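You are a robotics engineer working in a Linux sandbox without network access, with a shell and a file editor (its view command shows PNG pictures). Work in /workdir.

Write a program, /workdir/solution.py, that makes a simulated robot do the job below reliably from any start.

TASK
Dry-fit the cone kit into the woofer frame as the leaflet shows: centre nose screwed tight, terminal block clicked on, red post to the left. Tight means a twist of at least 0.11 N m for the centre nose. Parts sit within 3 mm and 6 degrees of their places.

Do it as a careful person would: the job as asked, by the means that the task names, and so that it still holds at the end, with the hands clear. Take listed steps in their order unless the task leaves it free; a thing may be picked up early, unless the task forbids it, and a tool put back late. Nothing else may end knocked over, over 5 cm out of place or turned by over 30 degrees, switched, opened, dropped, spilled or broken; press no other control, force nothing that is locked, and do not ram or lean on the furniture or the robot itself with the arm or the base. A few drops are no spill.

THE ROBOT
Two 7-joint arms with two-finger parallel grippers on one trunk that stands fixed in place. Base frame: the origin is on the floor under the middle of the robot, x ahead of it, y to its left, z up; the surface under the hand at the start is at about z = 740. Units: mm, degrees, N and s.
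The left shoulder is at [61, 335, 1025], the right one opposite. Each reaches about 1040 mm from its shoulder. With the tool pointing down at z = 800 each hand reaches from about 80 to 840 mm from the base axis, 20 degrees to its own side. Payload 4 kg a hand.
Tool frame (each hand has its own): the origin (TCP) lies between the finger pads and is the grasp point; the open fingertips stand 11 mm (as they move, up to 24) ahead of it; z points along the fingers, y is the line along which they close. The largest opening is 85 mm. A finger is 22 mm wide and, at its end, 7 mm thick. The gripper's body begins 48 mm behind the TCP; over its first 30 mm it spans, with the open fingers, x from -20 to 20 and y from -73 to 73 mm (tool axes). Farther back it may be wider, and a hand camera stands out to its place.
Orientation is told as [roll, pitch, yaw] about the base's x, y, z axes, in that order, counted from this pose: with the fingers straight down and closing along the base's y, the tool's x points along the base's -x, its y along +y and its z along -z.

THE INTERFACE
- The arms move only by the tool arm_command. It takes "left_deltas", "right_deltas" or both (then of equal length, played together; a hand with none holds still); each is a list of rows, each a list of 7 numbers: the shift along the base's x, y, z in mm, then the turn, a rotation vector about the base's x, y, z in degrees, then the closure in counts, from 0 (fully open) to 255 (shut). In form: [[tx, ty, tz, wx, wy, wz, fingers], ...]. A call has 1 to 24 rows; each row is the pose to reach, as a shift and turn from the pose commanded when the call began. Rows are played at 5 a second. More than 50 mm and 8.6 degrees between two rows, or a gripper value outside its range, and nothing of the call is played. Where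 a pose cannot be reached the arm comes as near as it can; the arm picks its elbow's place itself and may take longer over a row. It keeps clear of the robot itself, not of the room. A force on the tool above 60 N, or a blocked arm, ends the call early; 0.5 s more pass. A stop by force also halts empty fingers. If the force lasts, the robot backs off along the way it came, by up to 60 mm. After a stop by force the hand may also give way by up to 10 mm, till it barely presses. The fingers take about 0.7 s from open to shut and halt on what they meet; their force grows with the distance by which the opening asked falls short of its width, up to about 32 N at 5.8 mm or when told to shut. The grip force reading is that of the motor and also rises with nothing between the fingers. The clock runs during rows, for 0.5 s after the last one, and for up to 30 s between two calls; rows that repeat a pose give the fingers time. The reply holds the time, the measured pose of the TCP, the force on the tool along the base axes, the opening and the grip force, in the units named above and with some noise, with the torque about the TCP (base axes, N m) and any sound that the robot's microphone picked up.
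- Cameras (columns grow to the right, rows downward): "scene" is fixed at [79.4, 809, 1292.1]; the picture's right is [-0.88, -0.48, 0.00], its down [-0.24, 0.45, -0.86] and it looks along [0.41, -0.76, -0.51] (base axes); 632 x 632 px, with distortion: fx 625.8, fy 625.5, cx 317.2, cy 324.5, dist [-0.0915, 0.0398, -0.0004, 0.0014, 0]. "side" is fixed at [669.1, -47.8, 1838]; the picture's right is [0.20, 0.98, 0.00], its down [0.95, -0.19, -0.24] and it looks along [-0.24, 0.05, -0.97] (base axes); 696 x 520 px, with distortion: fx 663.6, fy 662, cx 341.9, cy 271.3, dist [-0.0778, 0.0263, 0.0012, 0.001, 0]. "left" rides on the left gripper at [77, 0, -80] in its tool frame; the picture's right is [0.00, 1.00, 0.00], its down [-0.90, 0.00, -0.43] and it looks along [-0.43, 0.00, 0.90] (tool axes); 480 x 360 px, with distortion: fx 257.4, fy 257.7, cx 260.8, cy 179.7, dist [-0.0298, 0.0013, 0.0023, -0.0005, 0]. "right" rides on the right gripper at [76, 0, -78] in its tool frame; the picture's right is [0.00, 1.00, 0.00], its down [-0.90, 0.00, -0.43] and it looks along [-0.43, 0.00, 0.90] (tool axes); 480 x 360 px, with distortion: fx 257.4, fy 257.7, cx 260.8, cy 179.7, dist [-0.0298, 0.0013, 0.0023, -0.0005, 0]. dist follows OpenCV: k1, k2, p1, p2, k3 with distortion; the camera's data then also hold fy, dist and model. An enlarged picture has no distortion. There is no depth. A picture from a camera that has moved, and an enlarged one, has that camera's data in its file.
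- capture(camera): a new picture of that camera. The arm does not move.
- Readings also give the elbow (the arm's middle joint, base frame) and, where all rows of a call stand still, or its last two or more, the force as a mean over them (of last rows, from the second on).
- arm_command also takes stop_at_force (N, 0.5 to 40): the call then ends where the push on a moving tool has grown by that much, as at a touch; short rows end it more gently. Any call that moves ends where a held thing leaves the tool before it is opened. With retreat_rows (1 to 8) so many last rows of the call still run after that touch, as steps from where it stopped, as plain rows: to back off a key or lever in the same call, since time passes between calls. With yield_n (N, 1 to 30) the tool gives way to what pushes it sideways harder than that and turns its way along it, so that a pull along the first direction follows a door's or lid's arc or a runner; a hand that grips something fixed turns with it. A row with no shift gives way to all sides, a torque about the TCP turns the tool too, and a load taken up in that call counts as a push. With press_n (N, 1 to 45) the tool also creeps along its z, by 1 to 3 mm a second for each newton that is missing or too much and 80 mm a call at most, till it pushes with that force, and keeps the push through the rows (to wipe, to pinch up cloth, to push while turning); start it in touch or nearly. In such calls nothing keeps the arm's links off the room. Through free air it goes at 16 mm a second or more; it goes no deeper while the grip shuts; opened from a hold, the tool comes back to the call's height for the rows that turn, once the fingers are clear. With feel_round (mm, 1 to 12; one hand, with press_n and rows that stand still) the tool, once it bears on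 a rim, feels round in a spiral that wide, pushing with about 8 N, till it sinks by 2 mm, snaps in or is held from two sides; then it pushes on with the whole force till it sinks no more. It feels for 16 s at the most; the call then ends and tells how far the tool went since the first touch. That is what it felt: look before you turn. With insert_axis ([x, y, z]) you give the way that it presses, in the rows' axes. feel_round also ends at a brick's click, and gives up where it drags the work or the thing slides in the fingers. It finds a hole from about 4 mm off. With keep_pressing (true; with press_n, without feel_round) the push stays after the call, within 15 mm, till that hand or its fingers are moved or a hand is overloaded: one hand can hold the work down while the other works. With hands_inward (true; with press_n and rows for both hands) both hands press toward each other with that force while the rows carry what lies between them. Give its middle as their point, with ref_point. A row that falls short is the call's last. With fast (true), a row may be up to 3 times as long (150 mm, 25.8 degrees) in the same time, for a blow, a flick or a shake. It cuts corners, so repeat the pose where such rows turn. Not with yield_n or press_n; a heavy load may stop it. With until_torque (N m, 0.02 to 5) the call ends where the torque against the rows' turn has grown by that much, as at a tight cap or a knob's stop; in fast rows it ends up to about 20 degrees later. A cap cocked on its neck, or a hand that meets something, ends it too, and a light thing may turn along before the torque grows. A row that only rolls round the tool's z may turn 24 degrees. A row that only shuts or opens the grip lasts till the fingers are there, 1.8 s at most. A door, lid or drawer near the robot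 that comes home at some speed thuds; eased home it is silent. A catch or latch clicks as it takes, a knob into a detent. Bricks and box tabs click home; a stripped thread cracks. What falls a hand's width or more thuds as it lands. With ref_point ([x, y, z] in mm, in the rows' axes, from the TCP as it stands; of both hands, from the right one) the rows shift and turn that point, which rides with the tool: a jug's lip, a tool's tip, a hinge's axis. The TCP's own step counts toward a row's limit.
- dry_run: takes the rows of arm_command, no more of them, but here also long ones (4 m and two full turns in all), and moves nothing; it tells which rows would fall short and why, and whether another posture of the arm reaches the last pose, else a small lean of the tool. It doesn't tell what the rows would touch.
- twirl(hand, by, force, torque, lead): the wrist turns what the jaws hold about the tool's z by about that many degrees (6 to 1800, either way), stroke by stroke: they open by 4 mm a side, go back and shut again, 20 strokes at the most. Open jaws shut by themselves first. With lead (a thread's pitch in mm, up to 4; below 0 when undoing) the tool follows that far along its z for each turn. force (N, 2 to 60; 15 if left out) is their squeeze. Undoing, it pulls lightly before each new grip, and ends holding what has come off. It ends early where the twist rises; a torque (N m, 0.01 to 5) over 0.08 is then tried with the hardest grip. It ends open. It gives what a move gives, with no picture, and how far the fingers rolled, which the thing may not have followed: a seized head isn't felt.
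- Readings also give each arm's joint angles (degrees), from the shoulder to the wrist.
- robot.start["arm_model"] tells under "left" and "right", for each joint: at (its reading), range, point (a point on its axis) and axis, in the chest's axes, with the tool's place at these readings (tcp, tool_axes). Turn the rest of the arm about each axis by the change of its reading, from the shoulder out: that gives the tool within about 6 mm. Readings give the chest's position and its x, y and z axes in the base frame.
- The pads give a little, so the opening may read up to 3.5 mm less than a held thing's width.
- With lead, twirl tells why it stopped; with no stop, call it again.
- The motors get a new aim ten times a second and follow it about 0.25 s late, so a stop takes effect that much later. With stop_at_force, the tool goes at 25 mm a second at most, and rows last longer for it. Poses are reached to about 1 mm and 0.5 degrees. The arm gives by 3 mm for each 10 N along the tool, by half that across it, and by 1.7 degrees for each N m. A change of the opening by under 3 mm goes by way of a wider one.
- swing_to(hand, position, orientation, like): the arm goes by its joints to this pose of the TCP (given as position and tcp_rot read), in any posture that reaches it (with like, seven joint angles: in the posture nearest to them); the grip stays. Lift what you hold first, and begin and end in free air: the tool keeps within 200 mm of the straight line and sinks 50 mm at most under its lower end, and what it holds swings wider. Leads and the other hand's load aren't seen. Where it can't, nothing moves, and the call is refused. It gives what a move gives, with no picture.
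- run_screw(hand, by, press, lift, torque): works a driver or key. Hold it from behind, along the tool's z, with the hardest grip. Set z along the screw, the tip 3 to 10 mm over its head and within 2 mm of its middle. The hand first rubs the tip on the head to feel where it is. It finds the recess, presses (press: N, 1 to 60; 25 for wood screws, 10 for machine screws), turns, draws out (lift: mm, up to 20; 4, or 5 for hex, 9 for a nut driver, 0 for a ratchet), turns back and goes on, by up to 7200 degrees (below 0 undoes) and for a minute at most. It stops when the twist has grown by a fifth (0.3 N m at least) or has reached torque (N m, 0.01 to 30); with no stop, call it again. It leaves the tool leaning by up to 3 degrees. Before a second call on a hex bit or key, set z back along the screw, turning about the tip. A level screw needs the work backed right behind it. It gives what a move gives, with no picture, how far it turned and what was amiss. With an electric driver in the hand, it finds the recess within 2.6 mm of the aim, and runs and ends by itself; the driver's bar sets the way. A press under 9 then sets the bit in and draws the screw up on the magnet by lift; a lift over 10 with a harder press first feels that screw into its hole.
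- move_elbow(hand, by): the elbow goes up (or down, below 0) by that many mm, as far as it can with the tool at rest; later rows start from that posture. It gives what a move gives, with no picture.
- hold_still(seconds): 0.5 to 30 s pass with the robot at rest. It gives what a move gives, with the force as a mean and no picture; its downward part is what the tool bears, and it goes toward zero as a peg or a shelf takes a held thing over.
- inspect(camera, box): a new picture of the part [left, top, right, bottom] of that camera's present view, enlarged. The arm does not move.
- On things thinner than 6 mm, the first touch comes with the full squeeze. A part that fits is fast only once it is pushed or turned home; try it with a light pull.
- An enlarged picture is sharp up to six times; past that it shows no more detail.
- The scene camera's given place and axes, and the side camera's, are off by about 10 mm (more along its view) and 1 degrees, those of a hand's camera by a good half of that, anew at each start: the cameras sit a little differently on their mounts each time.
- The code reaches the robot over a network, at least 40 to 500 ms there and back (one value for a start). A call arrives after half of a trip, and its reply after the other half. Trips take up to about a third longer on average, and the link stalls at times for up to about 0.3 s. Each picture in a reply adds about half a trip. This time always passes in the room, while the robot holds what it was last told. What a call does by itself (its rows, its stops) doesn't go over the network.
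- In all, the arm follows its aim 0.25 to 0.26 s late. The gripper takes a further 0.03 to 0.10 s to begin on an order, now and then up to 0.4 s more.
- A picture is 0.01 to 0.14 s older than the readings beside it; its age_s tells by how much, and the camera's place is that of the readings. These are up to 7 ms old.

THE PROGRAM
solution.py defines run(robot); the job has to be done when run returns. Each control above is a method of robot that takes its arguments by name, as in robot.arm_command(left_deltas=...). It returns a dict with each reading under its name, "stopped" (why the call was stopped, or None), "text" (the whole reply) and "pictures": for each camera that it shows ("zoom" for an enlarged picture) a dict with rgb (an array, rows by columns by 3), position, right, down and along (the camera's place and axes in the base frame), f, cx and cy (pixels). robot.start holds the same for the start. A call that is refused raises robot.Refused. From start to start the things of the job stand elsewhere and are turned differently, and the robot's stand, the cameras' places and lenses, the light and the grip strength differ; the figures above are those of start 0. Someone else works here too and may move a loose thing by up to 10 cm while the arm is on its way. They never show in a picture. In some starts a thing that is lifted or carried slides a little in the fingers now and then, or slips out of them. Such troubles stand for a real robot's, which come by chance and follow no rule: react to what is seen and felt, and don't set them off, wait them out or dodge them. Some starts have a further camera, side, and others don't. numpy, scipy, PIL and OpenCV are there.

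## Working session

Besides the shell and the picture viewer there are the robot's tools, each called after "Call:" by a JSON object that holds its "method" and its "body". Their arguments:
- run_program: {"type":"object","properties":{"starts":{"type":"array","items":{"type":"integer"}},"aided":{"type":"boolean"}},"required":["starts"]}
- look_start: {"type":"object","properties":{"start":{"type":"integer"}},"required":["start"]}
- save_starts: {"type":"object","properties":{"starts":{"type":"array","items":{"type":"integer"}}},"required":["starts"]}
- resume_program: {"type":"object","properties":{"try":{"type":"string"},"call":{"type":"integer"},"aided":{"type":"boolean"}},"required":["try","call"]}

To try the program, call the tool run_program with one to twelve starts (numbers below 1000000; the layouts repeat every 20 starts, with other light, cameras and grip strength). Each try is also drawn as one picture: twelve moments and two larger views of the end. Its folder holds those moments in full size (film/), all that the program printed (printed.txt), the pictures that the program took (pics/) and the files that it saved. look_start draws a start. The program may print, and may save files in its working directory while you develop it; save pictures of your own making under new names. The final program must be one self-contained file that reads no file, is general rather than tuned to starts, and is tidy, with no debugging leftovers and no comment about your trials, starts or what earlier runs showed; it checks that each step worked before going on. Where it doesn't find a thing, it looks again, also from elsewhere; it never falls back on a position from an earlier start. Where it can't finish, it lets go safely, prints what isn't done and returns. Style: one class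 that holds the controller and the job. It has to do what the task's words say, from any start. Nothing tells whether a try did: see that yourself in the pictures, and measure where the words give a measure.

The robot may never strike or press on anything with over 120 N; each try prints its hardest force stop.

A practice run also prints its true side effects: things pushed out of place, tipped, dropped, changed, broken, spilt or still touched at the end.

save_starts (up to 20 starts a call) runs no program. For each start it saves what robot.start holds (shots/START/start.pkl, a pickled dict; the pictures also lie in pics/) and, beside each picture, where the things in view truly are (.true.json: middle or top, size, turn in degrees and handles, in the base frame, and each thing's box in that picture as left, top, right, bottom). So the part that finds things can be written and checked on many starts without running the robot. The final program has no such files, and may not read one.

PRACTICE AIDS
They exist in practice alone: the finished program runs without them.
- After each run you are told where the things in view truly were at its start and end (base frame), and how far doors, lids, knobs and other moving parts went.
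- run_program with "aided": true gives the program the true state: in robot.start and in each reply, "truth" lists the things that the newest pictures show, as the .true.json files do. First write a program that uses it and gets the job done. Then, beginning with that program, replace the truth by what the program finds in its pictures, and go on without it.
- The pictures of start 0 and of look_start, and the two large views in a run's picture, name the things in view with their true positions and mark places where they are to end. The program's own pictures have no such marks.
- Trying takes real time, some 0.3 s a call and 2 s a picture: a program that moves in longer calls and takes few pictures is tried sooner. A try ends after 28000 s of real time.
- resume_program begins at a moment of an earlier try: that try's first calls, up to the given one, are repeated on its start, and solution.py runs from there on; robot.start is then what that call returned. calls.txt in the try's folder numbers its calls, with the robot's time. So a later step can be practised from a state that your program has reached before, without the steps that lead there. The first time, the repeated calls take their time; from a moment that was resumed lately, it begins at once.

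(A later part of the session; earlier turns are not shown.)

```bash
cd /workdir && grep -n -B7 -A8 'no way' runs/034_start8/dbg.txt | cut -c1-250; grep -c ELBOW runs/034_start*/dbg.txt runs/029_start30[0-3]/dbg.txt; grep -h 'OFF' runs/03[245]_start*/dbg.txt | cut -c1-200 | head -20
```

```text
67-gasket arc left t 617.4 at [468. -92. 786. 160.   0.   0.] grip [  0.   0.  29. -90.   0.   0.] room 14 13 plain look q0.96 [ 0.1 -1.3] #50
68-   squeeze 3.0 13.0 12.0   squeeze 7.5 13.0 30.9   hand 13.0 q0.98 [-0.4  1.4] -0.0 ['true [ 0. -1. -0.] tilt 1'] #51
69-   frame q0.63 [0.6 0.8] -0.0 yaw 180 #52
70-   probe [0. 0.] [0.2, -0.6, 0.2, 74.9] 13.0 
71-   eased [-0.4, 0.3, 0.2, 76.3] [0.1, 0.4, -0.1]
72-   check gasket q0.86 [-0.1  0.4] 0.1 True frame q0.66 [-0.7 -0.2] 0.2 #53
73-   => (True, True) 643.6 [('gasket', 491, 61, 820, -90, 0), ('gasket', 430, -1, 820, -180, 0)] [-420.  150.]
74:   no way [ 304.6 -124.1  764.2 -110.2    1.6    1. ] stopped in row 14 (right hand): the force on the tool changed by as much as was asked; the commanded pose now lies on the row's line, as far along as the tool got
75-   OFF right 670.4 [-0.7 -4.3 -0.2 -0.4  1.9  1. ] [-23.8, 20.1, -36.7, 74.3, 10.2, 88.0, 78.3]
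76-   search all gasket arc [(array([283., 118.]), 0, 0.98), (array([ 304., -118.]), 0, 0.91)] #61
77-gasket arc right t 700.5 at [ 300. -132.  786.  -98.    0.    0.] grip [ -2.  15.  29. 102.   0.   0.] room 71 12 plain look q1.00 [2.7 1.3] #62
78-   squeeze 3.0 12.9 13.5   DROP gasket arc [-45.   4. 138.] 715.0
79-   search gasket arc [387.  50. 945.] 13 [(array([283., 118.]), -17, 0, 0.98)] #63
80-   perched [(0.69, -35, 2, 83, 24), (0.59, -35, 1, 83, 65), (0.5, -34, 1, 87, 46)] #65 [(61, 0, 80, 0), (0, -61, 80, 0), (-34, 1, 81, 23)]
81-gasket arc right t 749.8 at [ 375.   89.  860. -108.   10.   22.] grip [ -6. -28.  29.  66.   0.   0.] room 1 -30 perched short by [-0.2 -0.6  0.8]
82-   squeeze 3.0 9.4 1.4   not held 9.4 1.4
runs/034_start11/dbg.txt:0
runs/034_start2/dbg.txt:6
runs/034_start4/dbg.txt:2
runs/034_start8/dbg.txt:3
runs/029_start300/dbg.txt:4
runs/029_start301/dbg.txt:4
runs/029_start302/dbg.txt:1
runs/029_start303/dbg.txt:1
   OFF right 1122.4 [ 15.6   4.8 120.2   2.5   1.8  15.1] [110.4, 35.5, 72.9, 133.0, 25.3, 3.6, -176.2]
   OFF left 1169.9 [ 21.5  -1.6  43.5   0.8   2.2 -20.4] [94.7, 45.5, 43.6, 107.3, 20.8, 13.7, -175.2]
   OFF left 1214.8 [ 14.1  -9.5  84.3   4.   -2.9 -15.6] [97.0, 41.5, 41.5, 106.5, 39.1, 25.6, -175.3]
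   OFF right 670.4 [-0.7 -4.3 -0.2 -0.4  1.9  1. ] [-23.8, 20.1, -36.7, 74.3, 10.2, 88.0, 78.3]
   OFF left 923.6 [-17.7  51.4  35.3  35.6 -21.3  -3.7] [48.7, 28.4, -13.5, 77.5, 28.7, 77.6, 70.7]
```

```bash
cd /workdir; ls; cat build.sh; wc -l src/*; cat ed.py; cat rep.sh
```

```text
ab.sh
arcs.npy
base.py
build.sh
cal0.npy
cal0L.npy
cal0R.npy
cal1.py
cal2.py
cal3.py
dbg.py
dbg.txt
e1.py
e2.py
ed.py
lay.py
lg.py
mont.py
o2.py
o3.py
o4.py
ov.py
pics
prof.py
refine.py
rep.sh
runs
shots
solution.py
src
src_015
src_016
src_017
src_018
src_019
src_021
src_026
src_030
src_034
start0
sv.py
t1.py
t2.py
t3.py
t_arc.py
t_cal.py
t_cal2.py
t_cal3.py
t_find.py
t_m.py
t_per.py
t_v.py
tools.py
vis.py
#!/bin/bash
# build.sh [final]
cd /workdir
if [ "$1" = final ]; then cat src/p1.py src/p2.py src/p3.py | grep -v '#D$' > solution.py; else cat src/p1.py src/p2.py src/p3.py > solution.py; fi
python -m pyflakes solution.py 2>/dev/null; python -c "import solution"; wc -l solution.py
   334 src/a_vision.py
   216 src/b_proto.py
   282 src/p1.py
   348 src/p2.py
  1036 src/p3.py
    12 src/r1.py
     5 src/res0.py
    77 src/x_drop.py
    37 src/x_nose.py
    62 src/x_over.py
    27 src/x_peck.py
    22 src/x_press.py
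    87 src/x_tuck.py
  2545 total
def sub(path, old, new):
    s=open(path).read()
    assert s.count(old)==1, (s.count(old), path, old)
    open(path,'w').write(s.replace(old,new))
def between(path, a, b, new):
    s=open(path).read()
    assert s.count(a)==1, (s.count(a), a)
    i=s.index(a); j=s.index(b,i+1)
    open(path,'w').write(s[:i]+new+s[j:])
p1,p2,p3='/workdir/src/p1.py','/workdir/src/p2.py','/workdir/src/p3.py'
#!/bin/bash
# rep.sh RUN : mishap lines
for d in runs/$1_start*; do echo "=== $d"; grep -E 'DROP|perched|short by|##|=> [A-Z]|=> \((False|True, False)|blocked|not held|search all|no way|drag|Stopped|pressed|STOP.*blocked' $d/dbg.txt | sed -E 's/squeeze [0-9. ]+//; s/ \[ *-[0-9]+\. +[0-9]+\.\]$//; s/ +/ /g' | cut -c1-${2:-210} | head -${3:-60}; done
```

```bash
cd /workdir; sed -n 1,420p src/p3.py
```

```text
# ---------------------------------------------------------------- the hand's shape

def print(*a, say=print, **k):  #D
    say(*a, file=open('dbg.txt', 'a'), **k)  #D
    if str(a[0])[:2] in ('##', 'Th', 'St'): say(*a, **k)  #D
SIDE = {"left": 1, "right": -1}
OTHER = {"left": "right", "right": "left"}
WRIST_BEHIND_TCP = 309.5
WRIST_NEAREST, WRIST_FARTHEST = 245.0, 722.0      # from the shoulder
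FINGER_HALF_WIDTH = 11.0
EASY_POSTURE = [5, 15, -10, 80, 3, 85, 80]        # joint angles: elbow up, wrist in the middle of its range


def tip_reach(opening):
    """How far the fingertips stand ahead of the TCP."""
    return np.interp(opening, [0, 9, 18, 35, 52, 70, 85], [24.0, 24.4, 24.2, 23.2, 20.6, 16.2, 11.0])


def wrist_of(tool):
    return apply(tool, [0, 0, -WRIST_BEHIND_TCP])


def hand_boxes(opening):
    """The hand in tool axes, as boxes with rounded edges: low corner, high corner and radius."""
    inner, tip, half = opening / 2, tip_reach(opening), FINGER_HALF_WIDTH
    link, knuckle = inner + 31, max(inner + 31, 67)
    return [((-half, inner, tip - 40), (half, inner + 8, tip), 0),
            ((-half, -inner - 8, tip - 40), (half, -inner, tip), 0),
            ((-18, -inner - 22, -50), (18, inner + 22, tip - 36), 0),
            ((-18, -link, -50), (18, link, tip - 44), 0),
            ((-18, -(link + knuckle) / 2, -60), (18, (link + knuckle) / 2, -36), 0),
            ((-20, -knuckle, -90), (20, knuckle, -50), 0),
            ((0, 0, -400), (0, 0, -118), 47),
            ((82, 0, -90), (82, 0, -90), 22),
            ((40, -46, -175), (72, 46, -140), 0),
            ((-62, -20, -135), (-40, 20, -90), 0)]


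def clearance(tool, boxes, obstacles):
    """The least distance between boxes that ride on the tool and the obstacles' points."""
    points = apply(np.linalg.inv(tool), obstacles)
    return min(norm(points - np.clip(points, low, high)).min() - radius for low, high, radius in boxes)


def lowest(tool, boxes):
    """The height of the lowest point of boxes that ride on the tool."""
    return tool[2, 3] + min(np.minimum(tool[2, :3] * low, tool[2, :3] * high).sum() - radius
                            for low, high, radius in boxes)


def leaflet_body():
    """Points on the leaning board and on the two open ends of its stand."""
    sheet = cuboid((0, -LEAFLET_HALF_WIDTH, 0), (LEAFLET_SLOPE[0], LEAFLET_HALF_WIDTH, 0), 9.0)
    sheet[:, 2] = sheet[:, 0] * LEAFLET_SLOPE[2] / LEAFLET_SLOPE[0]
    ends = sheet[abs(sheet[:, 1]) == LEAFLET_HALF_WIDTH]
    return np.vstack([sheet, *(ends * [1, 1, share] for share in np.arange(0, 1, 0.1))])


def coordinates(tool, near):
    """A tool pose as x, y, z, yaw, pitch and roll, with the yaw wound to within half a turn of near."""
    roll, pitch, yaw = Rotation.from_matrix(tool[:3, :3] @ TOOL_DOWN).as_euler("xyz", degrees=True)
    return np.array([*tool[:3, 3], near + wrapped(yaw - near), pitch, roll])


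def tool_at(point):
    return tool_pose(point[:3], *point[3:])


def next_row(before, point):
    """The coordinates nearest to point whose turn from those before is within what one row allows."""
    turn = point[3:] - before[3:]
    return np.append(point[:3], point[3:] - turn * max(0, 1 - 8.5 / max(abs(turn).sum(), 1)))


def grip_pose(part, yaw, pitch=0.0, roll=0.0):
    """The tool pose, in the part's axes, that grips it at its origin; leaning, the tips keep off the table."""
    tool = tool_pose([0, 0, part.tips], yaw, pitch, roll) @ pose_of([0, 0, -tip_reach(part.width)])
    fingers = hand_boxes(part.width + part.spare)[:2]
    return shifted(tool, max(0, part.tips - 2 - lowest(tool, fingers)) * UP)


def grips_for(part, manner):
    """Ways to grip a part, in its own axes, each with a cost that is zero for the plain ones.

    The manner is "plain", "perched" for a part that lies askew on the frame, or "slanted" for a mere pinch.
    """
    holds = part.holds if manner == "perched" or part.name == ARC.name else ()
    spots = [(np.eye(4), 0), *((hold, 6 + norm(hold[:2, 3]) / 7) for hold in holds)]
    yaws = range(0, 360, 15) if manner == "slanted" or part.closing is None else (part.closing + 90, part.closing - 90)
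    if manner == "plain":
        leans = [(0, 0, 0)] + (part.closing is not None) * [(-20, 0, 16), (20, 0, 16), (0, -10, 17), (0, 10, 17)]
    else:
        pitches = (-45, -30, 30, 45) if manner == "slanted" else (-35, -20, 0, 20, 35)
        leans = [(pitch, 0, abs(pitch) * (0.2 if manner == "slanted" else 0.45)) for pitch in pitches]
    return [(spot @ grip_pose(part, yaw, pitch, roll), cost + lean_cost)
            for spot, cost in spots for yaw in yaws for pitch, roll, lean_cost in leans]


def backed_off(tool, by, manner):
    """A tool pose on the way in to a grip: straight above a plain one, else along the fingers."""
    return shifted(tool, by * (UP if manner == "plain" else -tool[:3, 2]))


def thing(part, pose, quality=1.0):
    return SimpleNamespace(part=part, pose=pose, quality=quality)


def body_of(item):
    return apply(item.pose, item.part.body)


# ---------------------------------------------------------------- the robot and its job

GENTLE, FIRM = 3.0, 7.5                           # by how much the opening falls short: to carry, to push
PINCH_SPARE = 32.0                                # the extra opening for a part that lies askew to the fingers
BLOCKED = -70.0                                   # a grip with less merit can't be had
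THREAD_PITCH, THREAD_TURNS = 1.0, 5.9
NOSE_TORQUE, NOSE_TORQUE_ENOUGH = 0.18, 0.13      # N m
SELF_SEATING = (COIL, SPIDER, WOOFER, TREBLE)     # once over the centre post, they drop into their seats


class WooferJob:
    """The controller and the job. A RuntimeError means that the job cannot go on."""

    def __init__(self, robot):
        start = robot.start
        self.robot, self.state = robot, start
        self.aim = {hand: self.reading(hand) for hand in SIDE}
        self.opening = {hand: 85.0 for hand in SIDE}
        self.mount = {hand: np.zeros(6) for hand in SIDE}
        self.balance = {hand: np.ones(3) for hand in SIDE}
        self.camera_seat = {hand: np.linalg.inv(self.tool(hand)) @ self.view_of(hand, start["pictures"][hand]).given
                            for hand in SIDE}
        self.shoulder = {hand: np.add(start["chest position"], start["arm_model"][hand]["point"][1]) for hand in SIDE}
        self.hand = None            # the hand at work; the other one is parked
        self.load = None            # the part in its fingers, in tool axes
        self.loose = []             # the parts still to be fitted, in the base frame
        self.fitted = []            # the parts in place, in the frame's axes
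        self.frame = {}             # the frame's pose as each hand's own readings give it
        self.fixtures = np.zeros((0, 3))
        self.table = None           # the corners of an area that is surely table
        self.bad_grips = []         # hands and tool poses that did not get their part
        self.sounds = ""
        np.set_printoptions(suppress=True, linewidth=200)  #D

    # ------------------------------------------------------------ moving

    def reading(self, hand):
        """The measured tool pose. Its yaw counts whole turns of the wrist, as the last joint tells them."""
        position = np.array(self.state[hand + "_position"], float)
        roll, pitch, yaw = self.state[hand + "_tcp_rot"]
        forearm = wrist_of(tool_pose(position, yaw, pitch, roll)) - self.state[hand + "_elbow"]
        last_joint = self.state[hand + "_joint angles"][6]
        wound = np.degrees(np.arctan2(forearm[1], forearm[0])) + SIDE[hand] * (180 - last_joint)
        return np.array([*position, wound + wrapped(yaw - wound), pitch, roll])

    def tool(self, hand):
        return tool_at(self.reading(hand))

    def easy_yaw(self, hand, position):
        """The yaw at which the wrist is in the middle of its range; it turns 155 degrees either way."""
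        away = position - self.shoulder[hand]
        return np.degrees(np.arctan2(away[1], away[0])) + SIDE[hand] * 174

    def within_reach(self, hand, tool):
        """The tool pose, leaning about its TCP as far as the arm's reach makes necessary."""
        axis = np.cross(tool[:3, 3] - self.shoulder[hand], UP)
        lean = cv2.Rodrigues(np.radians(0.25) * axis / norm(axis))[0]
        tool = tool.copy()
        for _ in range(140):
            reach = norm(wrist_of(tool) - self.shoulder[hand])
            if WRIST_NEAREST <= reach <= WRIST_FARTHEST:
                break
            tool[:3, :3] = (lean if reach > WRIST_FARTHEST else lean.T) @ tool[:3, :3]
        return tool

    def lean_for(self, hand, tool):
        return tilt_of(np.linalg.inv(tool) @ self.within_reach(hand, tool))

    def merit(self, hand, tool, boxes, obstacles, wish=None):
        """How good a tool pose is: its room up to 20 mm, less the lean and the turn that it takes."""
        leaning, easy = self.within_reach(hand, tool), self.easy_yaw(hand, tool[:3, 3])
        sideways, lean = np.degrees(norm((leaning - tool)[:3, 1:3].T))
        yaw = coordinates(tool, easy)[3]
        turn = abs(yaw - (self.aim[hand][3] if wish is None else wish))
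        room = clearance(leaning, boxes, obstacles)
        return (min(room, 20) + 3 * min(room - 4, 0) - 0.01 * turn - 0.3 * lean - 2 * sideways
                - 100 * (room < 1 or abs(yaw - easy) > 156))

    def accept(self, reply):
        self.state = reply
        self.sounds += str(reply.get("heard") or "")

    def play(self, hand, path, **options):
        """Sends one call's rows and follows the commanded pose. True if nothing stopped the call."""
        start, path = self.aim[hand], list(accumulate(path, next_row, initial=self.aim[hand]))[1:]
        closure = np.interp(self.opening[hand], [0, 9, 18.3, 35, 52.3, 85], [255, 230, 200, 150, 100, 0])
        turns = [Rotation.from_matrix(tool_at(point)[:3, :3] @ tool_at(start)[:3, :3].T) for point in path]
        rows = [[*(point - start)[:3], *turn.as_rotvec(degrees=True), closure] for point, turn in zip(path, turns)]
        self.accept(self.robot.arm_command(**{hand + "_deltas": np.array(rows).tolist()}, **options))
        now, way, text = self.reading(hand), path[-1] - start, self.state["text"]
        if "row's line" in text and norm(way[:3]) > 1:
            self.aim[hand] = start + way * ((now - start)[:3] @ way[:3]) / (way[:3] @ way[:3])
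        elif self.state["stopped"] or "commanded pose" in text:
            self.aim[hand] = now
            if not options or 'left the tool' in text: print('   STOP', hand, self.state['t'], now.round(1), self.state[hand + '_width'], self.state['stopped'], self.state.get('heard'))  #D
        elif "press_n" in options:
            self.aim[hand] = now - np.append(0.3 * self.state[hand + "_contact_force"][2] * UP, np.zeros(3))
        else:
            at_rest = len(path) > 1 and np.array_equal(path[-1], path[-2])
            self.aim[hand] = path[-1] + at_rest * np.where(abs(now - path[-1]) > 2.5, 1.0, 0.25) * (now - path[-1])
            if at_rest and abs(now - path[-1]).max() > 3.5: print('   OFF', hand, self.state['t'], (now - path[-1]).round(1), self.state[hand + '_joint angles'])  #D
        self.ext = getattr(self, 'ext', [0, 0]); self.ext = [min(self.ext[0], self.state['right_elbow'][1]), max(self.ext[1], abs(self.state[hand + '_joint angles'][6]))]  #D
        return not self.state["stopped"]

    def raise_elbow(self, hand):
        """Brings the elbow back up where it has swung out to the side, toward a wall for example."""
        axis = wrist_of(self.tool(hand)) - self.shoulder[hand]
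        axis /= norm(axis)
        upper_arm = self.state[hand + "_elbow"] - self.shoulder[hand]
        spoke = upper_arm - axis * (upper_arm @ axis)
        highest = norm(spoke) * norm(axis[:2])
        if spoke[2] < min(0.85 * highest, highest - 12):
            e = np.array(self.state[hand + '_elbow'])  #D
            self.accept(self.robot.move_elbow(hand=hand, by=highest - spoke[2] - 3))
            print('   ELBOW', hand, self.state['t'], e, round(highest - spoke[2]), self.state[hand + '_elbow'], (self.reading(hand) - self.aim[hand]).round(1), self.state['stopped'])  #D

    def is_twisted(self, hand):
        """Whether the shoulder or the wrist is turned over, so that the arm is near the end of its range."""
        angles = self.state[hand + "_joint angles"]
        return max(abs(angles[0]), abs(angles[4])) > 115

    def restore_posture(self, hand):
        """Swings the arm into its easy posture, high above the table."""
        print('   UNFLIP', hand, self.state['t'], self.state[hand + '_joint angles'])  #D
        self.move(hand, np.array([*self.aim[hand][:2], 1080, self.aim[hand][3], 0, 0]))
        for aside in (250, 100, 400):
            with suppress(self.robot.Refused):
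                self.accept(self.robot.swing_to(hand=hand, position=[450, SIDE[hand] * aside, 1080],
                                                orientation=[0, 0, SIDE[hand] * 90], like=EASY_POSTURE))
                break
        self.aim[hand] = self.reading(hand)
        print('   UNFLIPPED', aside, self.state['t'], self.state[hand + '_joint angles'], self.state['stopped'])  #D

    def move(self, hand, goal, step=38.0, rest=1, **options):
        """Goes straight to goal, a tool pose or its coordinates. True if nothing stopped it."""
        start = self.aim[hand]
        goal = coordinates(goal, start[3]) if goal.ndim == 2 else goal
        way = goal - start
        length = max(norm(way[:3]) / step, abs(way[3:]).sum() / 7.8)
        calls = int(max(length / 19, norm(way[:3]) / 340, norm(way[4:]) / 28)) + 1
        count = int(length / calls) + 1
        speeds = np.ones(count) if options or length < 1 else np.array([0.4, *np.ones(count - 1), 0.45, 0.15])
        for call in range(calls):
            if norm((wrist_of(tool_at(goal)) - wrist_of(tool_at(start)))[:2]) > 60 or way[2] < -60 and call == 0:
                self.raise_elbow(hand)
            shares = (call + np.cumsum(speeds) / speeds.sum()) / calls
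            points = [start + share * way for share in shares]
            path = [coordinates(self.within_reach(hand, tool_at(point)), point[3]) for point in points]
            if not self.play(hand, path + path[-1:] * rest * (call == calls - 1), **options):
                return False
        return True

    def settle(self, hand, tool):
        """Goes to a tool pose close by, and again while the arm stands off to the side."""
        for _ in range(3):
            if not self.move(hand, tool, step=10) or norm((self.tool(hand) - tool)[:2, 3]) < 0.7:
                break

    def rise(self, hand, by, **options):
        return self.move(hand, shifted(tool_at(self.aim[hand]), by * UP), **options)

    def set_fingers(self, hand, opening):
        self.opening[hand] = opening
        self.play(hand, [self.aim[hand]])

    def obstacles(self, hand, but=None):
        on_frame = np.vstack([FRAME_BODY, *map(body_of, self.fitted)])
        return np.vstack([self.fixtures, apply(self.frame[hand], on_frame),
                          *(body_of(item) for item in self.loose if item is not but)])

    def outline_of_hand(self, hand):
        boxes = hand_boxes(max(self.opening[hand], self.state[hand + "_width"]))
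        if self.load:
            boxes.append((body_of(self.load).min(0), body_of(self.load).max(0), 0))
        return boxes

    def carrying_height(self, hand, tool):
        """The TCP's height at which the hand, turned like tool, passes over the frame and all on it."""
        top = max([POST_Z, *(body_of(item)[:, 2].max() for item in self.fitted)])
        return self.frame[hand][2, 3] + top + 22 + tool[2, 3] - lowest(tool, self.outline_of_hand(hand))

    def travel(self, hand, tool, rest=2):
        """Goes up, across and down to a tool pose, by the first way that keeps clear of all that is known.

        Below the carrying height it feels its way down. True if it got there.
        """
        if self.is_twisted(hand):
            self.restore_posture(hand)
        goal = coordinates(tool, self.easy_yaw(hand, tool[:3, 3]))
        boxes, obstacles = self.outline_of_hand(hand), self.obstacles(hand)
        floor = max(self.carrying_height(hand, end) for end in (tool, self.tool(hand)))
        best, way = -np.inf, None
        for higher, nearer in ((0, 0), (0, 70), (60, 0), (60, 70), (0, 150), (60, 150), (190, 70)):
            first, last = (np.array([*end[:2], max(end[2], floor + higher), *end[3:]])
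                           for end in (self.aim[hand], goal))
            detour = [np.array([max(min(end[0], 400), end[0] - nearer), *end[1:]]) for end in (first, last)]
            stops = [first, *detour, last]
            points = np.vstack([np.linspace(a, b, 24 if norm(b - a) else 1) for a, b in zip(stops, stops[1:])])
            room = np.array([clearance(tool_at(point), boxes, obstacles) for point in points])
            if room.min() > best:
                best, way = room.min(), stops
            if room.min() >= min(16, room[0] - 1, room[-1] - 1):
                break
        if best < 16 or higher or nearer: print('   way', higher, nearer, round(best))  #D
        for stop, before in zip(way, [self.aim[hand], *way]):
            if norm(stop - before) > 0.01 and not self.move(hand, stop, rest=rest * (norm(stop - goal) < 0.01)):
                return False
        if way[-1][2] > goal[2] and not self.move(hand, goal, step=6, rest=rest, stop_at_force=6):
            return False
        return norm((self.reading(hand) - goal)[:3]) < 15

    def park(self, hand):
        self.opening[hand] = 85.0
        aside = np.clip(self.frame[hand][1, 3] + SIDE[hand] * 400, -420, 420)
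        self.travel(hand, tool_pose([400, aside, 1010], SIDE[hand] * 90), rest=0)

    def take_turn(self, hand):
        """Lets this hand work, with the other one out of the way."""
        if self.hand != hand:
            self.park(OTHER[hand])
            self.hand = hand

    def misses_at(self, position):
        """The hand of each grip that was tried in vain near this place."""
        return [hand for hand, tool in self.bad_grips if norm((tool[:3, 3] - position)[:2]) < 40]

    def hand_for(self, position):
        """The hand that reaches this place and the frame with less lean, or else with less ado."""
        def effort(hand):
            away = (self.frame[hand][:3, 3] - self.shoulder[hand]) * [1, 1, 0]
            far_side = self.frame[hand][:3, 3] + ARC_MIDDLE * away / norm(away) + 105 * UP
            misses = self.misses_at(position).count(hand)
            return (1000 * self.lean_for(hand, tool_pose(position + 30 * UP)) - SIDE[hand] * position[1]
                    + 300 * self.lean_for(hand, tool_pose(far_side)) + 200 * (hand != self.hand) + 900 * (misses // 2))

        return min(SIDE, key=effort)

    # ------------------------------------------------------------ looking

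    def view_of(self, hand, picture):
        return make_view(picture, self.mount[hand], self.balance[hand])

    def zoom(self, hand, box):
        self.zooms = getattr(self, 'zooms', -1) + 1  #D
        reply = self.robot.inspect(camera=hand, box=[int(round(side)) for side in box])
        self.last_truth = reply.get('truth', [])  #D
        return reply["pictures"]["zoom"]

    def photo(self, hand, points, margin):
        """A view from the hand's camera, enlarged to show the points and so many mm round them."""
        whole = self.view_of(hand, self.robot.start["pictures"][hand])
        whole.pose = nudged(self.tool(hand) @ self.camera_seat[hand], self.mount[hand])
        size = np.array(whole.image.shape[1::-1], float)
        pixels = project(whole, points[:, None] + margin * heading(np.arange(0, 360, 30.0))).reshape(-1, 2)
        low, high = pixels.min(0), pixels.max(0)
        half = size * np.clip(((high - low) / size).max(), 1 / 5, 1) / 2
        spot = np.clip((low + high) / 2, half, size - half)
        return self.view_of(hand, self.zoom(hand, [*(spot - half), *(spot + half)]))

    def look_at(self, hand, point, radius, distance, ahead, aside=0.0, pitch=0.0, yaw=None):
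        """Takes the camera to where point lies that far off, so many degrees ahead and aside, for a view."""
        sight = np.array([-np.tan(np.radians(ahead)), np.tan(np.radians(aside)), 1.0])
        offset = distance * sight / norm(sight) + CAMERA_IN_TOOL
        yaw = self.aim[hand][3] if yaw is None else yaw
        self.opening[hand], obstacles = 85.0, self.obstacles(hand)
        tools = [tool_pose(point, yaw + turn, pitch) @ pose_of(-offset) for turn in np.arange(-180, 180, 15)]
        self.travel(hand, max(tools, key=lambda tool: self.merit(hand, tool, hand_boxes(85), obstacles, yaw)))
        return self.photo(hand, point[None], radius)

    def shade(self, hand, behind_load=False):
        """A test for points that the fingers, and if asked their load, hide from the camera."""
        tool, width = self.tool(hand), self.state[hand + "_width"]
        to_tool = np.linalg.inv(tool)

        def hidden(view, points):
            shares = np.linspace(0, 0.8, 60)[:, None, None]
            x, y, z = np.moveaxis(apply(to_tool, points + shares * (view.pose[:3, 3] - points)), -1, 0)
            back = tip_reach(width) - z
            covered = ((abs(x) < 12.5 + 8 * (back > 36)) & (back > -1.5) & (abs(y) < width / 2 + 10 + 0.6 * back)
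                       & (abs(y) > (width / 2 - 1) * (back < 45))).any(0)
            return covered | behind(view, points, apply(tool, body_of(self.load))) if behind_load else covered

        return hidden

    def survey(self):
        """Views of the whole table: each hand looks from its own side and from the middle."""
        views = {}
        for hand in SIDE:
            self.opening[hand] = 85.0
            self.rise(hand, max(0, 1000 - self.aim[hand][2]), rest=0)
            if self.is_twisted(hand):
                self.restore_posture(hand)
            self.move(hand, np.array([500, SIDE[hand] * 310, 1110, SIDE[hand] * 90, 0, 0]), rest=2)
        for hand in SIDE:
            pictures = []
            for aside in (310, 30):
                self.move(hand, np.array([500, SIDE[hand] * aside, 1110, SIDE[hand] * 90, 0, 0]), rest=2)
                pictures += [self.zoom(hand, box) for box in ((0, 0, 330, 250), (150, 0, 480, 250))]
            if hand == "left":
                self.move(hand, np.array([400, 400, 1050, 90, 0, 0]), rest=0)
            table = [plan_view(view, np.array([500, view.pose[1, 3], TABLE_Z]), 130, 6)
                     for view in (self.view_of(hand, picture) for picture in pictures)]
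            self.balance[hand] *= TABLE_RGB / np.median(np.vstack([colours[seen] for colours, _, seen in table]), 0)
            views[hand] = [self.view_of(hand, picture) for picture in pictures]
        self.hand = "right"
        return views
```

```bash
cd /workdir; sed -n 420,760p src/p3.py
```

```text
    def calibrate_hand(self, hand):
        """Finds how the hand's camera is mounted, from views of the empty frame. True if they agree."""
        self.take_turn(hand)
        views, sightings, middle = [], [], self.frame[hand][:3, 3]
        for yaw, distance, ahead, aside, pitch in ((70, 260, 14, -20, 0), (60, 210, 14, 20, 22), (150, 260, 14, 20, 0),
                                                   (210, 210, 14, -18, -10), (125, 165, 18, 0, 0)):
            view = self.look_at(hand, middle + RIM_Z * UP, 115, distance, ahead, aside, pitch, SIDE[hand] * yaw)
            pose, quality = find_frame(view, middle, 36, EMPTY_FRAME, np.arange(0.86, 1.15, 0.04))
            self.qs = getattr(self, 'qs', []) + [round(float(quality), 2)]  #D
            if quality > 0.3:
                views.append(view)
                sightings.append(pose)
        if len(views) < 4:
            return False
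        mount, frame, error = calibrate(views, sightings)
        print('MOUNT', hand, mount.round(2).tolist(), 'FRAME', frame[:3, 3].round(2).tolist(), round(yaw_of(frame), 2), round(error, 3), self.qs[-5:])  #D
        if error < 0.6:
            self.mount[hand], self.frame[hand] = mount, frame
        return error < 0.6

    def missing(self, part):
        known = sum(item.part.name == part.name for item in self.loose + self.fitted)
        return sum(step.name == part.name for step in STEPS) - known

    def forget(self, item):
        self.loose = [other for other in self.loose if other is not item]
        self.fitted = [other for other in self.fitted if other is not item]

    def note_parts(self, views, kinds):
        """Adds parts of these kinds that rest on the table to the loose ones, the best matches first."""
        frame = self.frame[self.hand][:3, 3]
        found = [thing(part, pose, quality * part.trust) for part in kinds for view in views
                 for pose, quality in find_parts(view, part, frame[2]) if quality > 0.45 + 0.08 * is_fallen(part)]
        for item in sorted(found, key=lambda item: (item.part.name == NOSE.name, -item.quality)):
            spot, points = item.pose[:3, 3], body_of(item)[::4, None, :2]
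            taken = any(norm(other.pose[:3, 3] - spot) < 12 or norm(points - body_of(other)[:, :2]).min() < 1.5
                        for other in self.loose)
            if self.missing(item.part) and not taken and norm(spot - frame) > 55 and abs(spot[1] - frame[1]) < 530:
                self.loose.append(item)

    def get_bearings(self):
        """Finds the frame and the leaflet, calibrates both cameras and lists the parts."""
        for _ in range(3):
            views = self.survey()
            both = views["left"] + views["right"]
            frame, quality = max((find_frame(view, np.array([500, 0, TABLE_Z]), 240, EMPTY_FRAME, (0.96, 1.0, 1.04))
                                  for view in both), key=lambda fit: fit[1])
            frame[2, 3] = TABLE_Z
            self.frame = {hand: frame for hand in SIDE}
            leaflet = find_leaflet(both, frame)
            if leaflet is not None:
                self.fixtures = apply(leaflet, leaflet_body())
            if quality > 0.35 and all(self.calibrate_hand(hand) for hand in ("right", "left")):
                break
        else:
            raise RuntimeError("the frame was not found")
        for hand in SIDE:
            for view in views[hand]:
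                view.pose = nudged(view.given, self.mount[hand])
        self.note_parts(both, KIT.values())
        self.table = cv2.convexHull(np.float32(self.obstacles(self.hand)[len(self.fixtures):, :2]))
        print('LOOSE', self.state['t'], [(i.part.name[:6], *i.pose[:2, 3].round().astype(int).tolist(), round(float(i.quality), 2)) for i in self.loose], leaflet is not None and leaflet[:2, 3].round())  #D

    def frame_model(self):
        """The frame as it looks now. The treble cone and the block make up for the edges that are hidden."""
        edges = [FRAME.edges, *(placed(BLOCK.model, item.pose).edges for item in self.fitted if item.part is BLOCK)]
        if self.has_fitted(NOSE):
            edges.append(ring(TREBLE.radius, TREBLE.seat + TREBLE.height, -LIGHT, count=96))
        return shape(edges, covers=[body_of(item) for item in self.fitted if item.part in (NOSE, ARC)])

    def update_frame(self, hand, pose):
        change = pose[:3, 3] - self.frame[hand][:3, 3]
        self.frame = {each: pose_of(self.frame[each][:3, 3] + change, yaw_of(pose)) for each in SIDE}

    def see_frame(self, hand, side=0):
        """Measures the frame anew with the empty hand, looking round for it if it has moved. Gives the view.

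        The tab shows best at a side of the picture: side 0 takes the smaller turn of the hand, 1 the larger.
        """
        yaws = yaw_of(self.frame[hand]) + SIDE[hand] * np.array([90, 270])
        yaw = sorted(yaws, key=lambda each: abs(each - self.aim[hand][3]))[side]
        for attempt in range(4):
            if attempt:
                middle = self.frame[hand][:3, 3]
                view = self.look_at(hand, middle + RIM_Z * UP, 220, 320, 15, yaw=yaw + 90 * (attempt - 1))
                pose, quality = find_frame(view, middle, 130, self.frame_model(), yaws=range(-42, 43, 6))
                print('   wide frame', pose[:3, 3].round(1), yaw_of(pose).round(1), quality, self.picno('wide'))  #D
                if quality > 0.4:
                    self.update_frame(hand, pose)
            view = self.look_at(hand, self.frame[hand][:3, 3] + RIM_Z * UP, 112, 230, 15, yaw=yaw)
            fits = [fit_model([view], self.frame_model(), self.frame[hand] @ pose_of([0, 0, 0], twist),
                              [4, 4, 0, 0, 0, 3], hidden=self.shade(hand)) for twist in (0, -4, 4, -9, 9)]
            pose, quality = max(fits, key=lambda fit: fit[1] - 0.02 * abs(yaw_of(fit[0]) - yaw_of(self.frame[hand])))
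            self.dbg = f'frame q{quality:.2f} {(pose[:2, 3] - self.frame[hand][:2, 3]).round(1)} {yaw_of(pose):.1f}'  #D
            if quality > 0.45 - 0.03 * attempt:
                self.update_frame(hand, pose)
                return view
            print('   ', self.dbg, self.picno('noframe'))  #D
        raise RuntimeError("the frame was lost from sight")

    def measure_frame(self, hand):
        """Sees where the frame stands under the load. False if it is not about where it was."""
        view = self.photo(hand, apply(self.frame[hand], [RIM_Z * UP]), 110)
        pose, quality = best_fit([view], self.frame_model(), round_about(self.frame[hand], 2), [1.5, 1.5, 0, 0, 0, 0.3],
                                 (2, 1, 0.6), self.shade(hand, behind_load=True))
        print(f'   frame q{quality:.2f}', (pose[:2, 3] - self.frame[hand][:2, 3]).round(1), round(yaw_of(pose) - yaw_of(self.frame[hand]), 1), 'yaw', round(self.aim[hand][3]), self.picno('frame'))  #D
        if quality > 0.38:
            self.update_frame(hand, pose)
        return quality > 0.38

    def sits_in(self, view, item):
        """Whether a view of the frame shows the part in its place."""
        part, start = item.part, self.frame[self.hand] @ item.pose
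        pose, quality = best_fit([view], part.fitted_model, round_about(start, 2),
                                 [2, 2, 0, 0, 0, 0 if part.closing is None else 2], (2, 1, 0.6), self.shade(self.hand))
        o = np.linalg.inv(start) @ pose; print(f'   check {part.name[:6]} q{quality:.2f}', o[:2, 3].round(1), round(yaw_of(o), 1), has_colour(view, part, pose), self.dbg, self.picno('check'))  #D
        return quality > 0.4 and norm((pose - start)[:2, 3]) < part.leeway and has_colour(view, part, pose)

    def astray(self, items):
        """Measures the frame and tells which of these fitted parts are not seen in their places from either side."""
        for side in (0, 1):
            view = self.see_frame(self.hand, side)
            items = [item for item in items if not self.sits_in(view, item)]
            if not items:
                break
        return items

    def note_perched(self, kinds):
        """Adds a part of these kinds to the loose ones if it has come to rest on the frame."""
        views = [self.see_frame(self.hand, 0)]
        self.picno('perched0')  #D
        views.append(self.see_frame(self.hand, 1))
        frame, name, found = self.frame[self.hand], kinds[0].name, []
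        known = [*(apply(frame, body_of(item)) for item in self.fitted if item.part.name == name),
                 *(body_of(item) for item in self.loose), np.zeros(3)]
        over_places = [frame @ shifted(place, rise * UP) for place in self.places_for(kinds[0])
                       for rise in np.arange(0, kinds[0].entry - place[2, 3] + 6, 6)]
        for part in kinds:
            starts = likely_poses(views, part, frame, np.vstack(known)) + over_places * (part is kinds[0])
            spread = [5, 5, 5, 10, 10, 0 if part.closing is None else 10]
            pose, quality = best_fit(views, part.model, starts, spread, (5, 3, 1.5, 0.8, 0.6))
            found.append(thing(part, pose, (quality - max(doubt(view, part, pose) for view in views)) * part.trust))
        item = max(found, key=lambda item: item.quality - 0.002 * tilt_of(item.pose))
        print('   perched', [(round(float(i.quality), 2), *(apply(i.pose, (i.part.body.min(0) + i.part.body.max(0)) / 2) - frame[:3, 3]).round().astype(int).tolist(), int(tilt_of(i.pose))) for i in found], self.picno('perched'), [(*map(int, t['centre'] - frame[:3, 3]), t['tilt']) for t in self.last_truth if t['name'] == name and norm((t['centre'] - frame[:3, 3])[:2]) < 130])  #D
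        if item.quality > 0.45 and self.is_perched(item):
            self.loose.append(item)

    def peer(self, spot, kinds, ahead, yaw=None, side=0):
        """Looks round a spot of the table for a missing part, so many degrees off the vertical."""
        if self.missing(kinds[0]):
            point = np.array([*spot[:2], self.frame[self.hand][2, 3]])
            hand = self.hand_for(point)
            self.take_turn(hand)
            yaw = self.easy_yaw(hand, point) + SIDE[hand] * side if yaw is None else yaw
            self.note_parts([self.look_at(hand, point, 170 - 2 * (ahead - 13), 340, ahead, yaw=yaw)], kinds)
            print('   search', kinds[0].name, spot.round(), ahead, [(i.pose[:2, 3].round(), round(yaw_of(i.pose)), [k is i.part for k in kinds].index(True), round(float(i.quality), 2)) for i in self.loose if i.part.name == kinds[0].name], self.picno('search'))  #D

    def search(self, part, spots):
        """Looks for a part, standing or fallen: where it has been, on the frame, under its rim and all over."""
        kinds = [part, *(each for each in FALLEN if each.name == part.name)]
        for attempt, side in enumerate((-120, 120, 0)):
            for spot in spots:
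                self.peer(spot, kinds, 13, side=side)
            if self.missing(part) and spots:
                self.note_perched(kinds)
            if self.missing(part) and (attempt or not spots):
                views = self.survey()
                self.loose = []
                self.note_parts(views["left"] + views["right"], [*KIT.values(), *kinds[1:]])
                print('   search all', part.name, [(i.pose[:2, 3].round(), [k is i.part for k in kinds].index(True), round(float(i.quality), 2)) for i in self.loose if i.part.name == part.name], self.picno('search'))  #D
            for bearing in np.arange(30.0 * attempt, 360, 60) if attempt else ():
                self.peer(self.frame[self.hand][:3, 3] + 50 * heading(bearing), kinds, 38, yaw=bearing - 180)

    # ------------------------------------------------------------ picking up and putting down

    def holding(self, hand):
        width = self.state[hand + "_width"]
        return (abs(width - self.load.part.width) < 3.6 and width > self.opening[hand] + 1.2
                and "left the tool" not in (self.state["stopped"] or ""))

    def squeeze(self, hand, by):
        """Sets how hard the load is held. True if it is."""
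        self.set_fingers(hand, self.load.part.width - by)
        print('   squeeze', by, self.state[hand + '_width'], self.state[hand + '_grip_force'], end='')  #D
        return self.holding(hand)

    def best_grip(self, hand, item, manner="plain"):
        """The grip, in the part's axes, that has most room on its way in and has not failed yet; and its merit."""
        boxes = hand_boxes(item.part.width + (PINCH_SPARE if manner == "slanted" else item.part.spare))
        obstacles = self.obstacles(hand, but=None if manner == "slanted" else item)
        obstacles = np.vstack([obstacles[norm((obstacles - item.pose[:3, 3])[:, :2]) < 330], np.zeros(3)])
        rated = []
        for grip, cost in grips_for(item.part, manner):
            tool = item.pose @ grip
            tries = sum(norm((tool - bad)[:3, 3]) < 8 and tool[:3, 0] @ bad[:3, 0] > 0.8 for _, bad in self.bad_grips)
            sight = norm((apply(tool, 0.7 * CAMERA_IN_TOOL) - self.frame[hand][:3, 3])[:2])
            if manner == "perched":
                cost += 0.5 * (180 - tilt_of(tool))
            elif sight < RIM_RADIUS + 0.7 * item.part.radius:
                cost += 7           # the rim would hide the part from the camera
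            way = [backed_off(tool, by, manner) for by in (0, 35, 70)]
            rated.append((grip, min(self.merit(hand, stop, boxes, obstacles) for stop in way) - cost - 12 * tries))
        return max(rated, key=lambda pair: pair[1])

    def is_perched(self, item):
        return item.pose[2, 3] > self.frame[self.hand][2, 3] + 5

    def is_hemmed_in(self, hand, item):
        """Whether a part can be reached at a slant but not from above, by the room there is or by the misses."""
        blocked = self.best_grip(hand, item)[1] < BLOCKED or len(self.misses_at(item.pose[:3, 3])) % 3 == 2
        return blocked and not self.is_perched(item) and self.best_grip(hand, item, "slanted")[1] > BLOCKED

    def pick(self, hand, item):
        """Grips a part and makes it the load. False if it is not where it was thought to be, or not caught."""
        part, pose, manner = item.part, item.pose, "perched" if self.is_perched(item) else "plain"
        grip, merit = self.best_grip(hand, item, manner)  #D
        grip, _ = self.best_grip(hand, item, manner)
        self.opening[hand], over = part.width + part.spare, part.height - part.tips
        room = clearance(item.pose @ grip, hand_boxes(self.opening[hand]), self.obstacles(hand, item))  #D
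        self.bad_grips.append((hand, pose @ grip))
        if not self.travel(hand, backed_off(pose @ grip, over + 12, manner)):
            print('   no way', self.reading(hand).round(1), self.state['stopped'])  #D
            return False
        print(part.name, hand, 't', self.state['t'], 'at', self.aim[hand].round(), 'grip', coordinates(grip, 0).round(), 'room', round(room), round(merit), manner, end=' ')  #D
        if manner == "plain":
            pose, quality = best_fit([self.photo(hand, body_of(item), 20)], part.model, round_about(pose, 4),
                                     [8, 8, 0, 0, 0, 0 if part.closing is None else 8], hidden=self.shade(hand))
            print(f'look q{quality:.2f}', (pose[:2, 3] - item.pose[:2, 3]).round(1), self.picno('look'))  #D
            if quality < 0.45:
                return False
        self.move(hand, backed_off(pose @ grip, over + 4, manner), step=10, rest=0)
        self.move(hand, pose @ grip, step=5, stop_at_force=4)
        if norm(self.reading(hand)[:3] - (pose @ grip)[:3, 3]) > (3 if manner == "plain" else 10):
            print('   blocked', self.reading(hand).round(1), (pose @ grip)[:3, 3].round(1), bool(self.state['stopped']))  #D
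            return False
        if manner == "perched": print('short by', (self.reading(hand)[:3] - (pose @ grip)[:3, 3]).round(1))  #D
        if self.state["stopped"]:
            self.rise(hand, 1, rest=0)
        if not self.grip(hand, part, pose):
            print('   not held', self.state[hand + '_width'], self.state[hand + '_grip_force'])  #D
            return False
        self.bad_grips.pop()
        return True

    def drag_clear(self, hand, item):
        """Reaches in at a slant for a part that can't be gripped from above and draws it out. Tells where to."""
        grip, merit = self.best_grip(hand, item, "slanted")  #D
        grip, _ = self.best_grip(hand, item, "slanted")
        tool, self.opening[hand] = item.pose @ grip, item.part.width + PINCH_SPARE
        outward = -tool[:3, 2] * [1, 1, 0] / norm(tool[:2, 2])
        self.bad_grips.append((hand, tool))
        print('   drag', item.part.name, hand, self.state['t'], item.pose[:2, 3].round(), coordinates(tool, 0).round(), round(merit))  #D
        if self.travel(hand, shifted(tool, -110 * tool[:3, 2]), rest=0):
            self.move(hand, tool, step=5, stop_at_force=3)
            print('   in', (self.reading(hand)[:3] - tool[:3, 3]).round(1), self.state[hand + '_joint angles'], self.state[hand + '_elbow'], bool(self.state['stopped']))  #D
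            if norm(self.reading(hand)[:3] - tool[:3, 3]) < 6:
                self.set_fingers(hand, 0)
                self.move(hand, shifted(tool, 70 * outward + 2 * UP), step=5, stop_at_force=6)
                print('   out', self.state[hand + '_width'], (self.reading(hand)[:3] - tool[:3, 3]).round(1), self.state[hand + '_elbow'], bool(self.state['stopped']))  #D
                self.set_fingers(hand, item.part.width + PINCH_SPARE)
            self.move(hand, self.tool(hand) @ pose_of([0, 0, -110]), step=15, rest=0)
        self.restore_posture(hand)
        return tool[:3, 3] + 40 * outward

    def grip(self, hand, part, pose):
        """Makes the part at that pose the load; the fingers centre it and square it up. True if they hold it."""
        held, tips = np.linalg.inv(self.tool(hand)) @ pose, tip_reach(part.width) * UP
        held = pose_of(tips, roll=np.degrees(np.arcsin(held[1, 2])) * np.sign(held[2, 2])) @ shifted(held, -tips)
        aside = held[1, 3] + (np.sign(held[1, 0]) - held[1, 0]) * ARC_MIDDLE * (part is ARC)
        self.load = thing(part, shifted(held, [0, -aside, 0]))
        return self.squeeze(hand, GENTLE)

    def measure_load(self, hand):
        """Sees where the part lies between the fingers. False if it is not seen at its depth and lean."""
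        part, tool = self.load.part, self.tool(hand)
        view, turn = self.photo(hand, apply(tool, body_of(self.load)), 8), 0 if part.closing is None else 3
        starts = [tool @ pose_of([shift, 0, 0], yaw) for shift in (0, -2, 2, -4, 4, -6, 6) for yaw in {0, -turn, turn}]
        model, hidden = placed(part.model, self.load.pose), self.shade(hand)
        fits = [fit_model([view], model, start, [2, 2, 0, 0, 0, turn], (2, 1, 0.6), hidden) for start in starts]
        pose, quality = max(fits, key=lambda fit: fit[1] - 0.025 * norm((fit[0] - tool)[:3, 3]))
        print('   hand', self.state[hand + '_width'], f'q{quality:.2f}', (np.linalg.inv(tool) @ pose)[:2, 3].round(1), yaw_of(np.linalg.inv(tool) @ pose).round(1), self.true_load(hand, pose @ self.load.pose), self.picno('hand'))  #D
        if quality > 0.45:
            self.load.pose = np.linalg.inv(tool) @ pose @ self.load.pose
        return quality > 0.45

    def true_load(self, hand, pose):  #D
        b = apply(pose, self.load.part.body); c = apply(pose, (self.load.part.body.min(0) + self.load.part.body.max(0)) / 2)  #D
        ts = [t for t in self.last_truth if t['name'] == self.load.part.name and norm(t['centre'] - c) < 40]  #D
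        return [f"true {(self.tool(hand)[:3, :3].T @ (t['centre'] - c)).round(0)} tilt {t['tilt']}" for t in ts[:1]]  #D

    def let_go(self, hand):
        """Opens the fingers by as much as there is room for and draws them up."""
        if self.load:
            part, self.load = self.load.part, None
            self.set_fingers(hand, part.width + min(part.spare, 8))
        self.rise(hand, max(0, self.carrying_height(hand, self.tool(hand)) - self.aim[hand][2]), step=25, rest=0)

    def free_spot(self, hand, grips):
        """A pose on the table where the load has room, and so has the hand in each of these grips.

        The arm leans its hand best when it is well stretched and the wrist swings sideways, toward the other arm.
        """
        part, obstacles, leans = self.load.part, self.obstacles(hand), min(map(tilt_of, grips)) < 155
        corners, table_z = self.table[:, 0], self.frame[hand][2, 3]
        spots = [spot for spot in cuboid((*corners.min(0), table_z), (*corners.max(0), table_z), 25)
                 if cv2.pointPolygonTest(self.table, spot[:2].tolist(), True) > min(part.radius, 45)]

        def appeal(spot):
            both_reach = all(self.lean_for(each, tool_pose(spot + 30 * UP)) < 0.1 for each in SIDE)
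            room = min(norm((obstacles - spot)[:, :2]).min() - part.radius, 90)
            stretch = norm((spot - self.shoulder[hand])[:2])
            awkward = max(stretch - 580, 0) + leans * (max(460 - stretch, 0) + max(SIDE[hand] * spot[1] - 230, 0))
            return room + 30 * both_reach - 0.05 * norm((spot - self.aim[hand][:3])[:2]) - 0.3 * awkward

        def merit(pose):
            inward = SIDE[hand] * np.cross(pose[:3, 3] - self.shoulder[hand], UP)
            swing = sum(wrist_of(pose @ grip) - pose[:3, 3] for grip in grips) @ inward / norm(inward)
            return (min(self.merit(hand, pose @ grip, hand_boxes(part.width + part.spare), obstacles)
                        - 10 * self.lean_for(hand, pose @ grip) for grip in grips)
                    + 0.3 * appeal(pose[:3, 3]) + 0.4 * swing * leans)

        poses = [pose_of(spot, yaw) for spot in sorted(spots, key=appeal)[-30:] for yaw in range(0, 360, 30)]
        return max(poses, key=merit)

    def touch_down(self, hand, tool):
        """Lowers the load onto the table, with the tool at about that pose, and opens. True if it got there."""
        self.move(hand, shifted(tool, -6 * UP), step=2.5, stop_at_force=2.5)
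        print('   down', self.state['t'], (self.reading(hand) - coordinates(tool, self.aim[hand][3])).round(1), self.state[hand + '_joint angles'], self.state[hand + '_width'], (self.state['stopped'] or '')[:60])  #D
        landed = self.holding(hand) and self.reading(hand)[2] < tool[2, 3] + 5
        part, self.load = self.load.part, None
        self.set_fingers(hand, part.width + part.spare)
        return landed

    def set_down(self, hand):
        """Puts the load on a free spot of the table and tells where it was let go.

        A part that had fallen over is tipped back up there: the fingers grip it anew, leaning, and swing over.
        A gasket on edge is let go at a lean.
        """
        part, grips = self.load.part, [np.linalg.inv(self.load.pose)]
```

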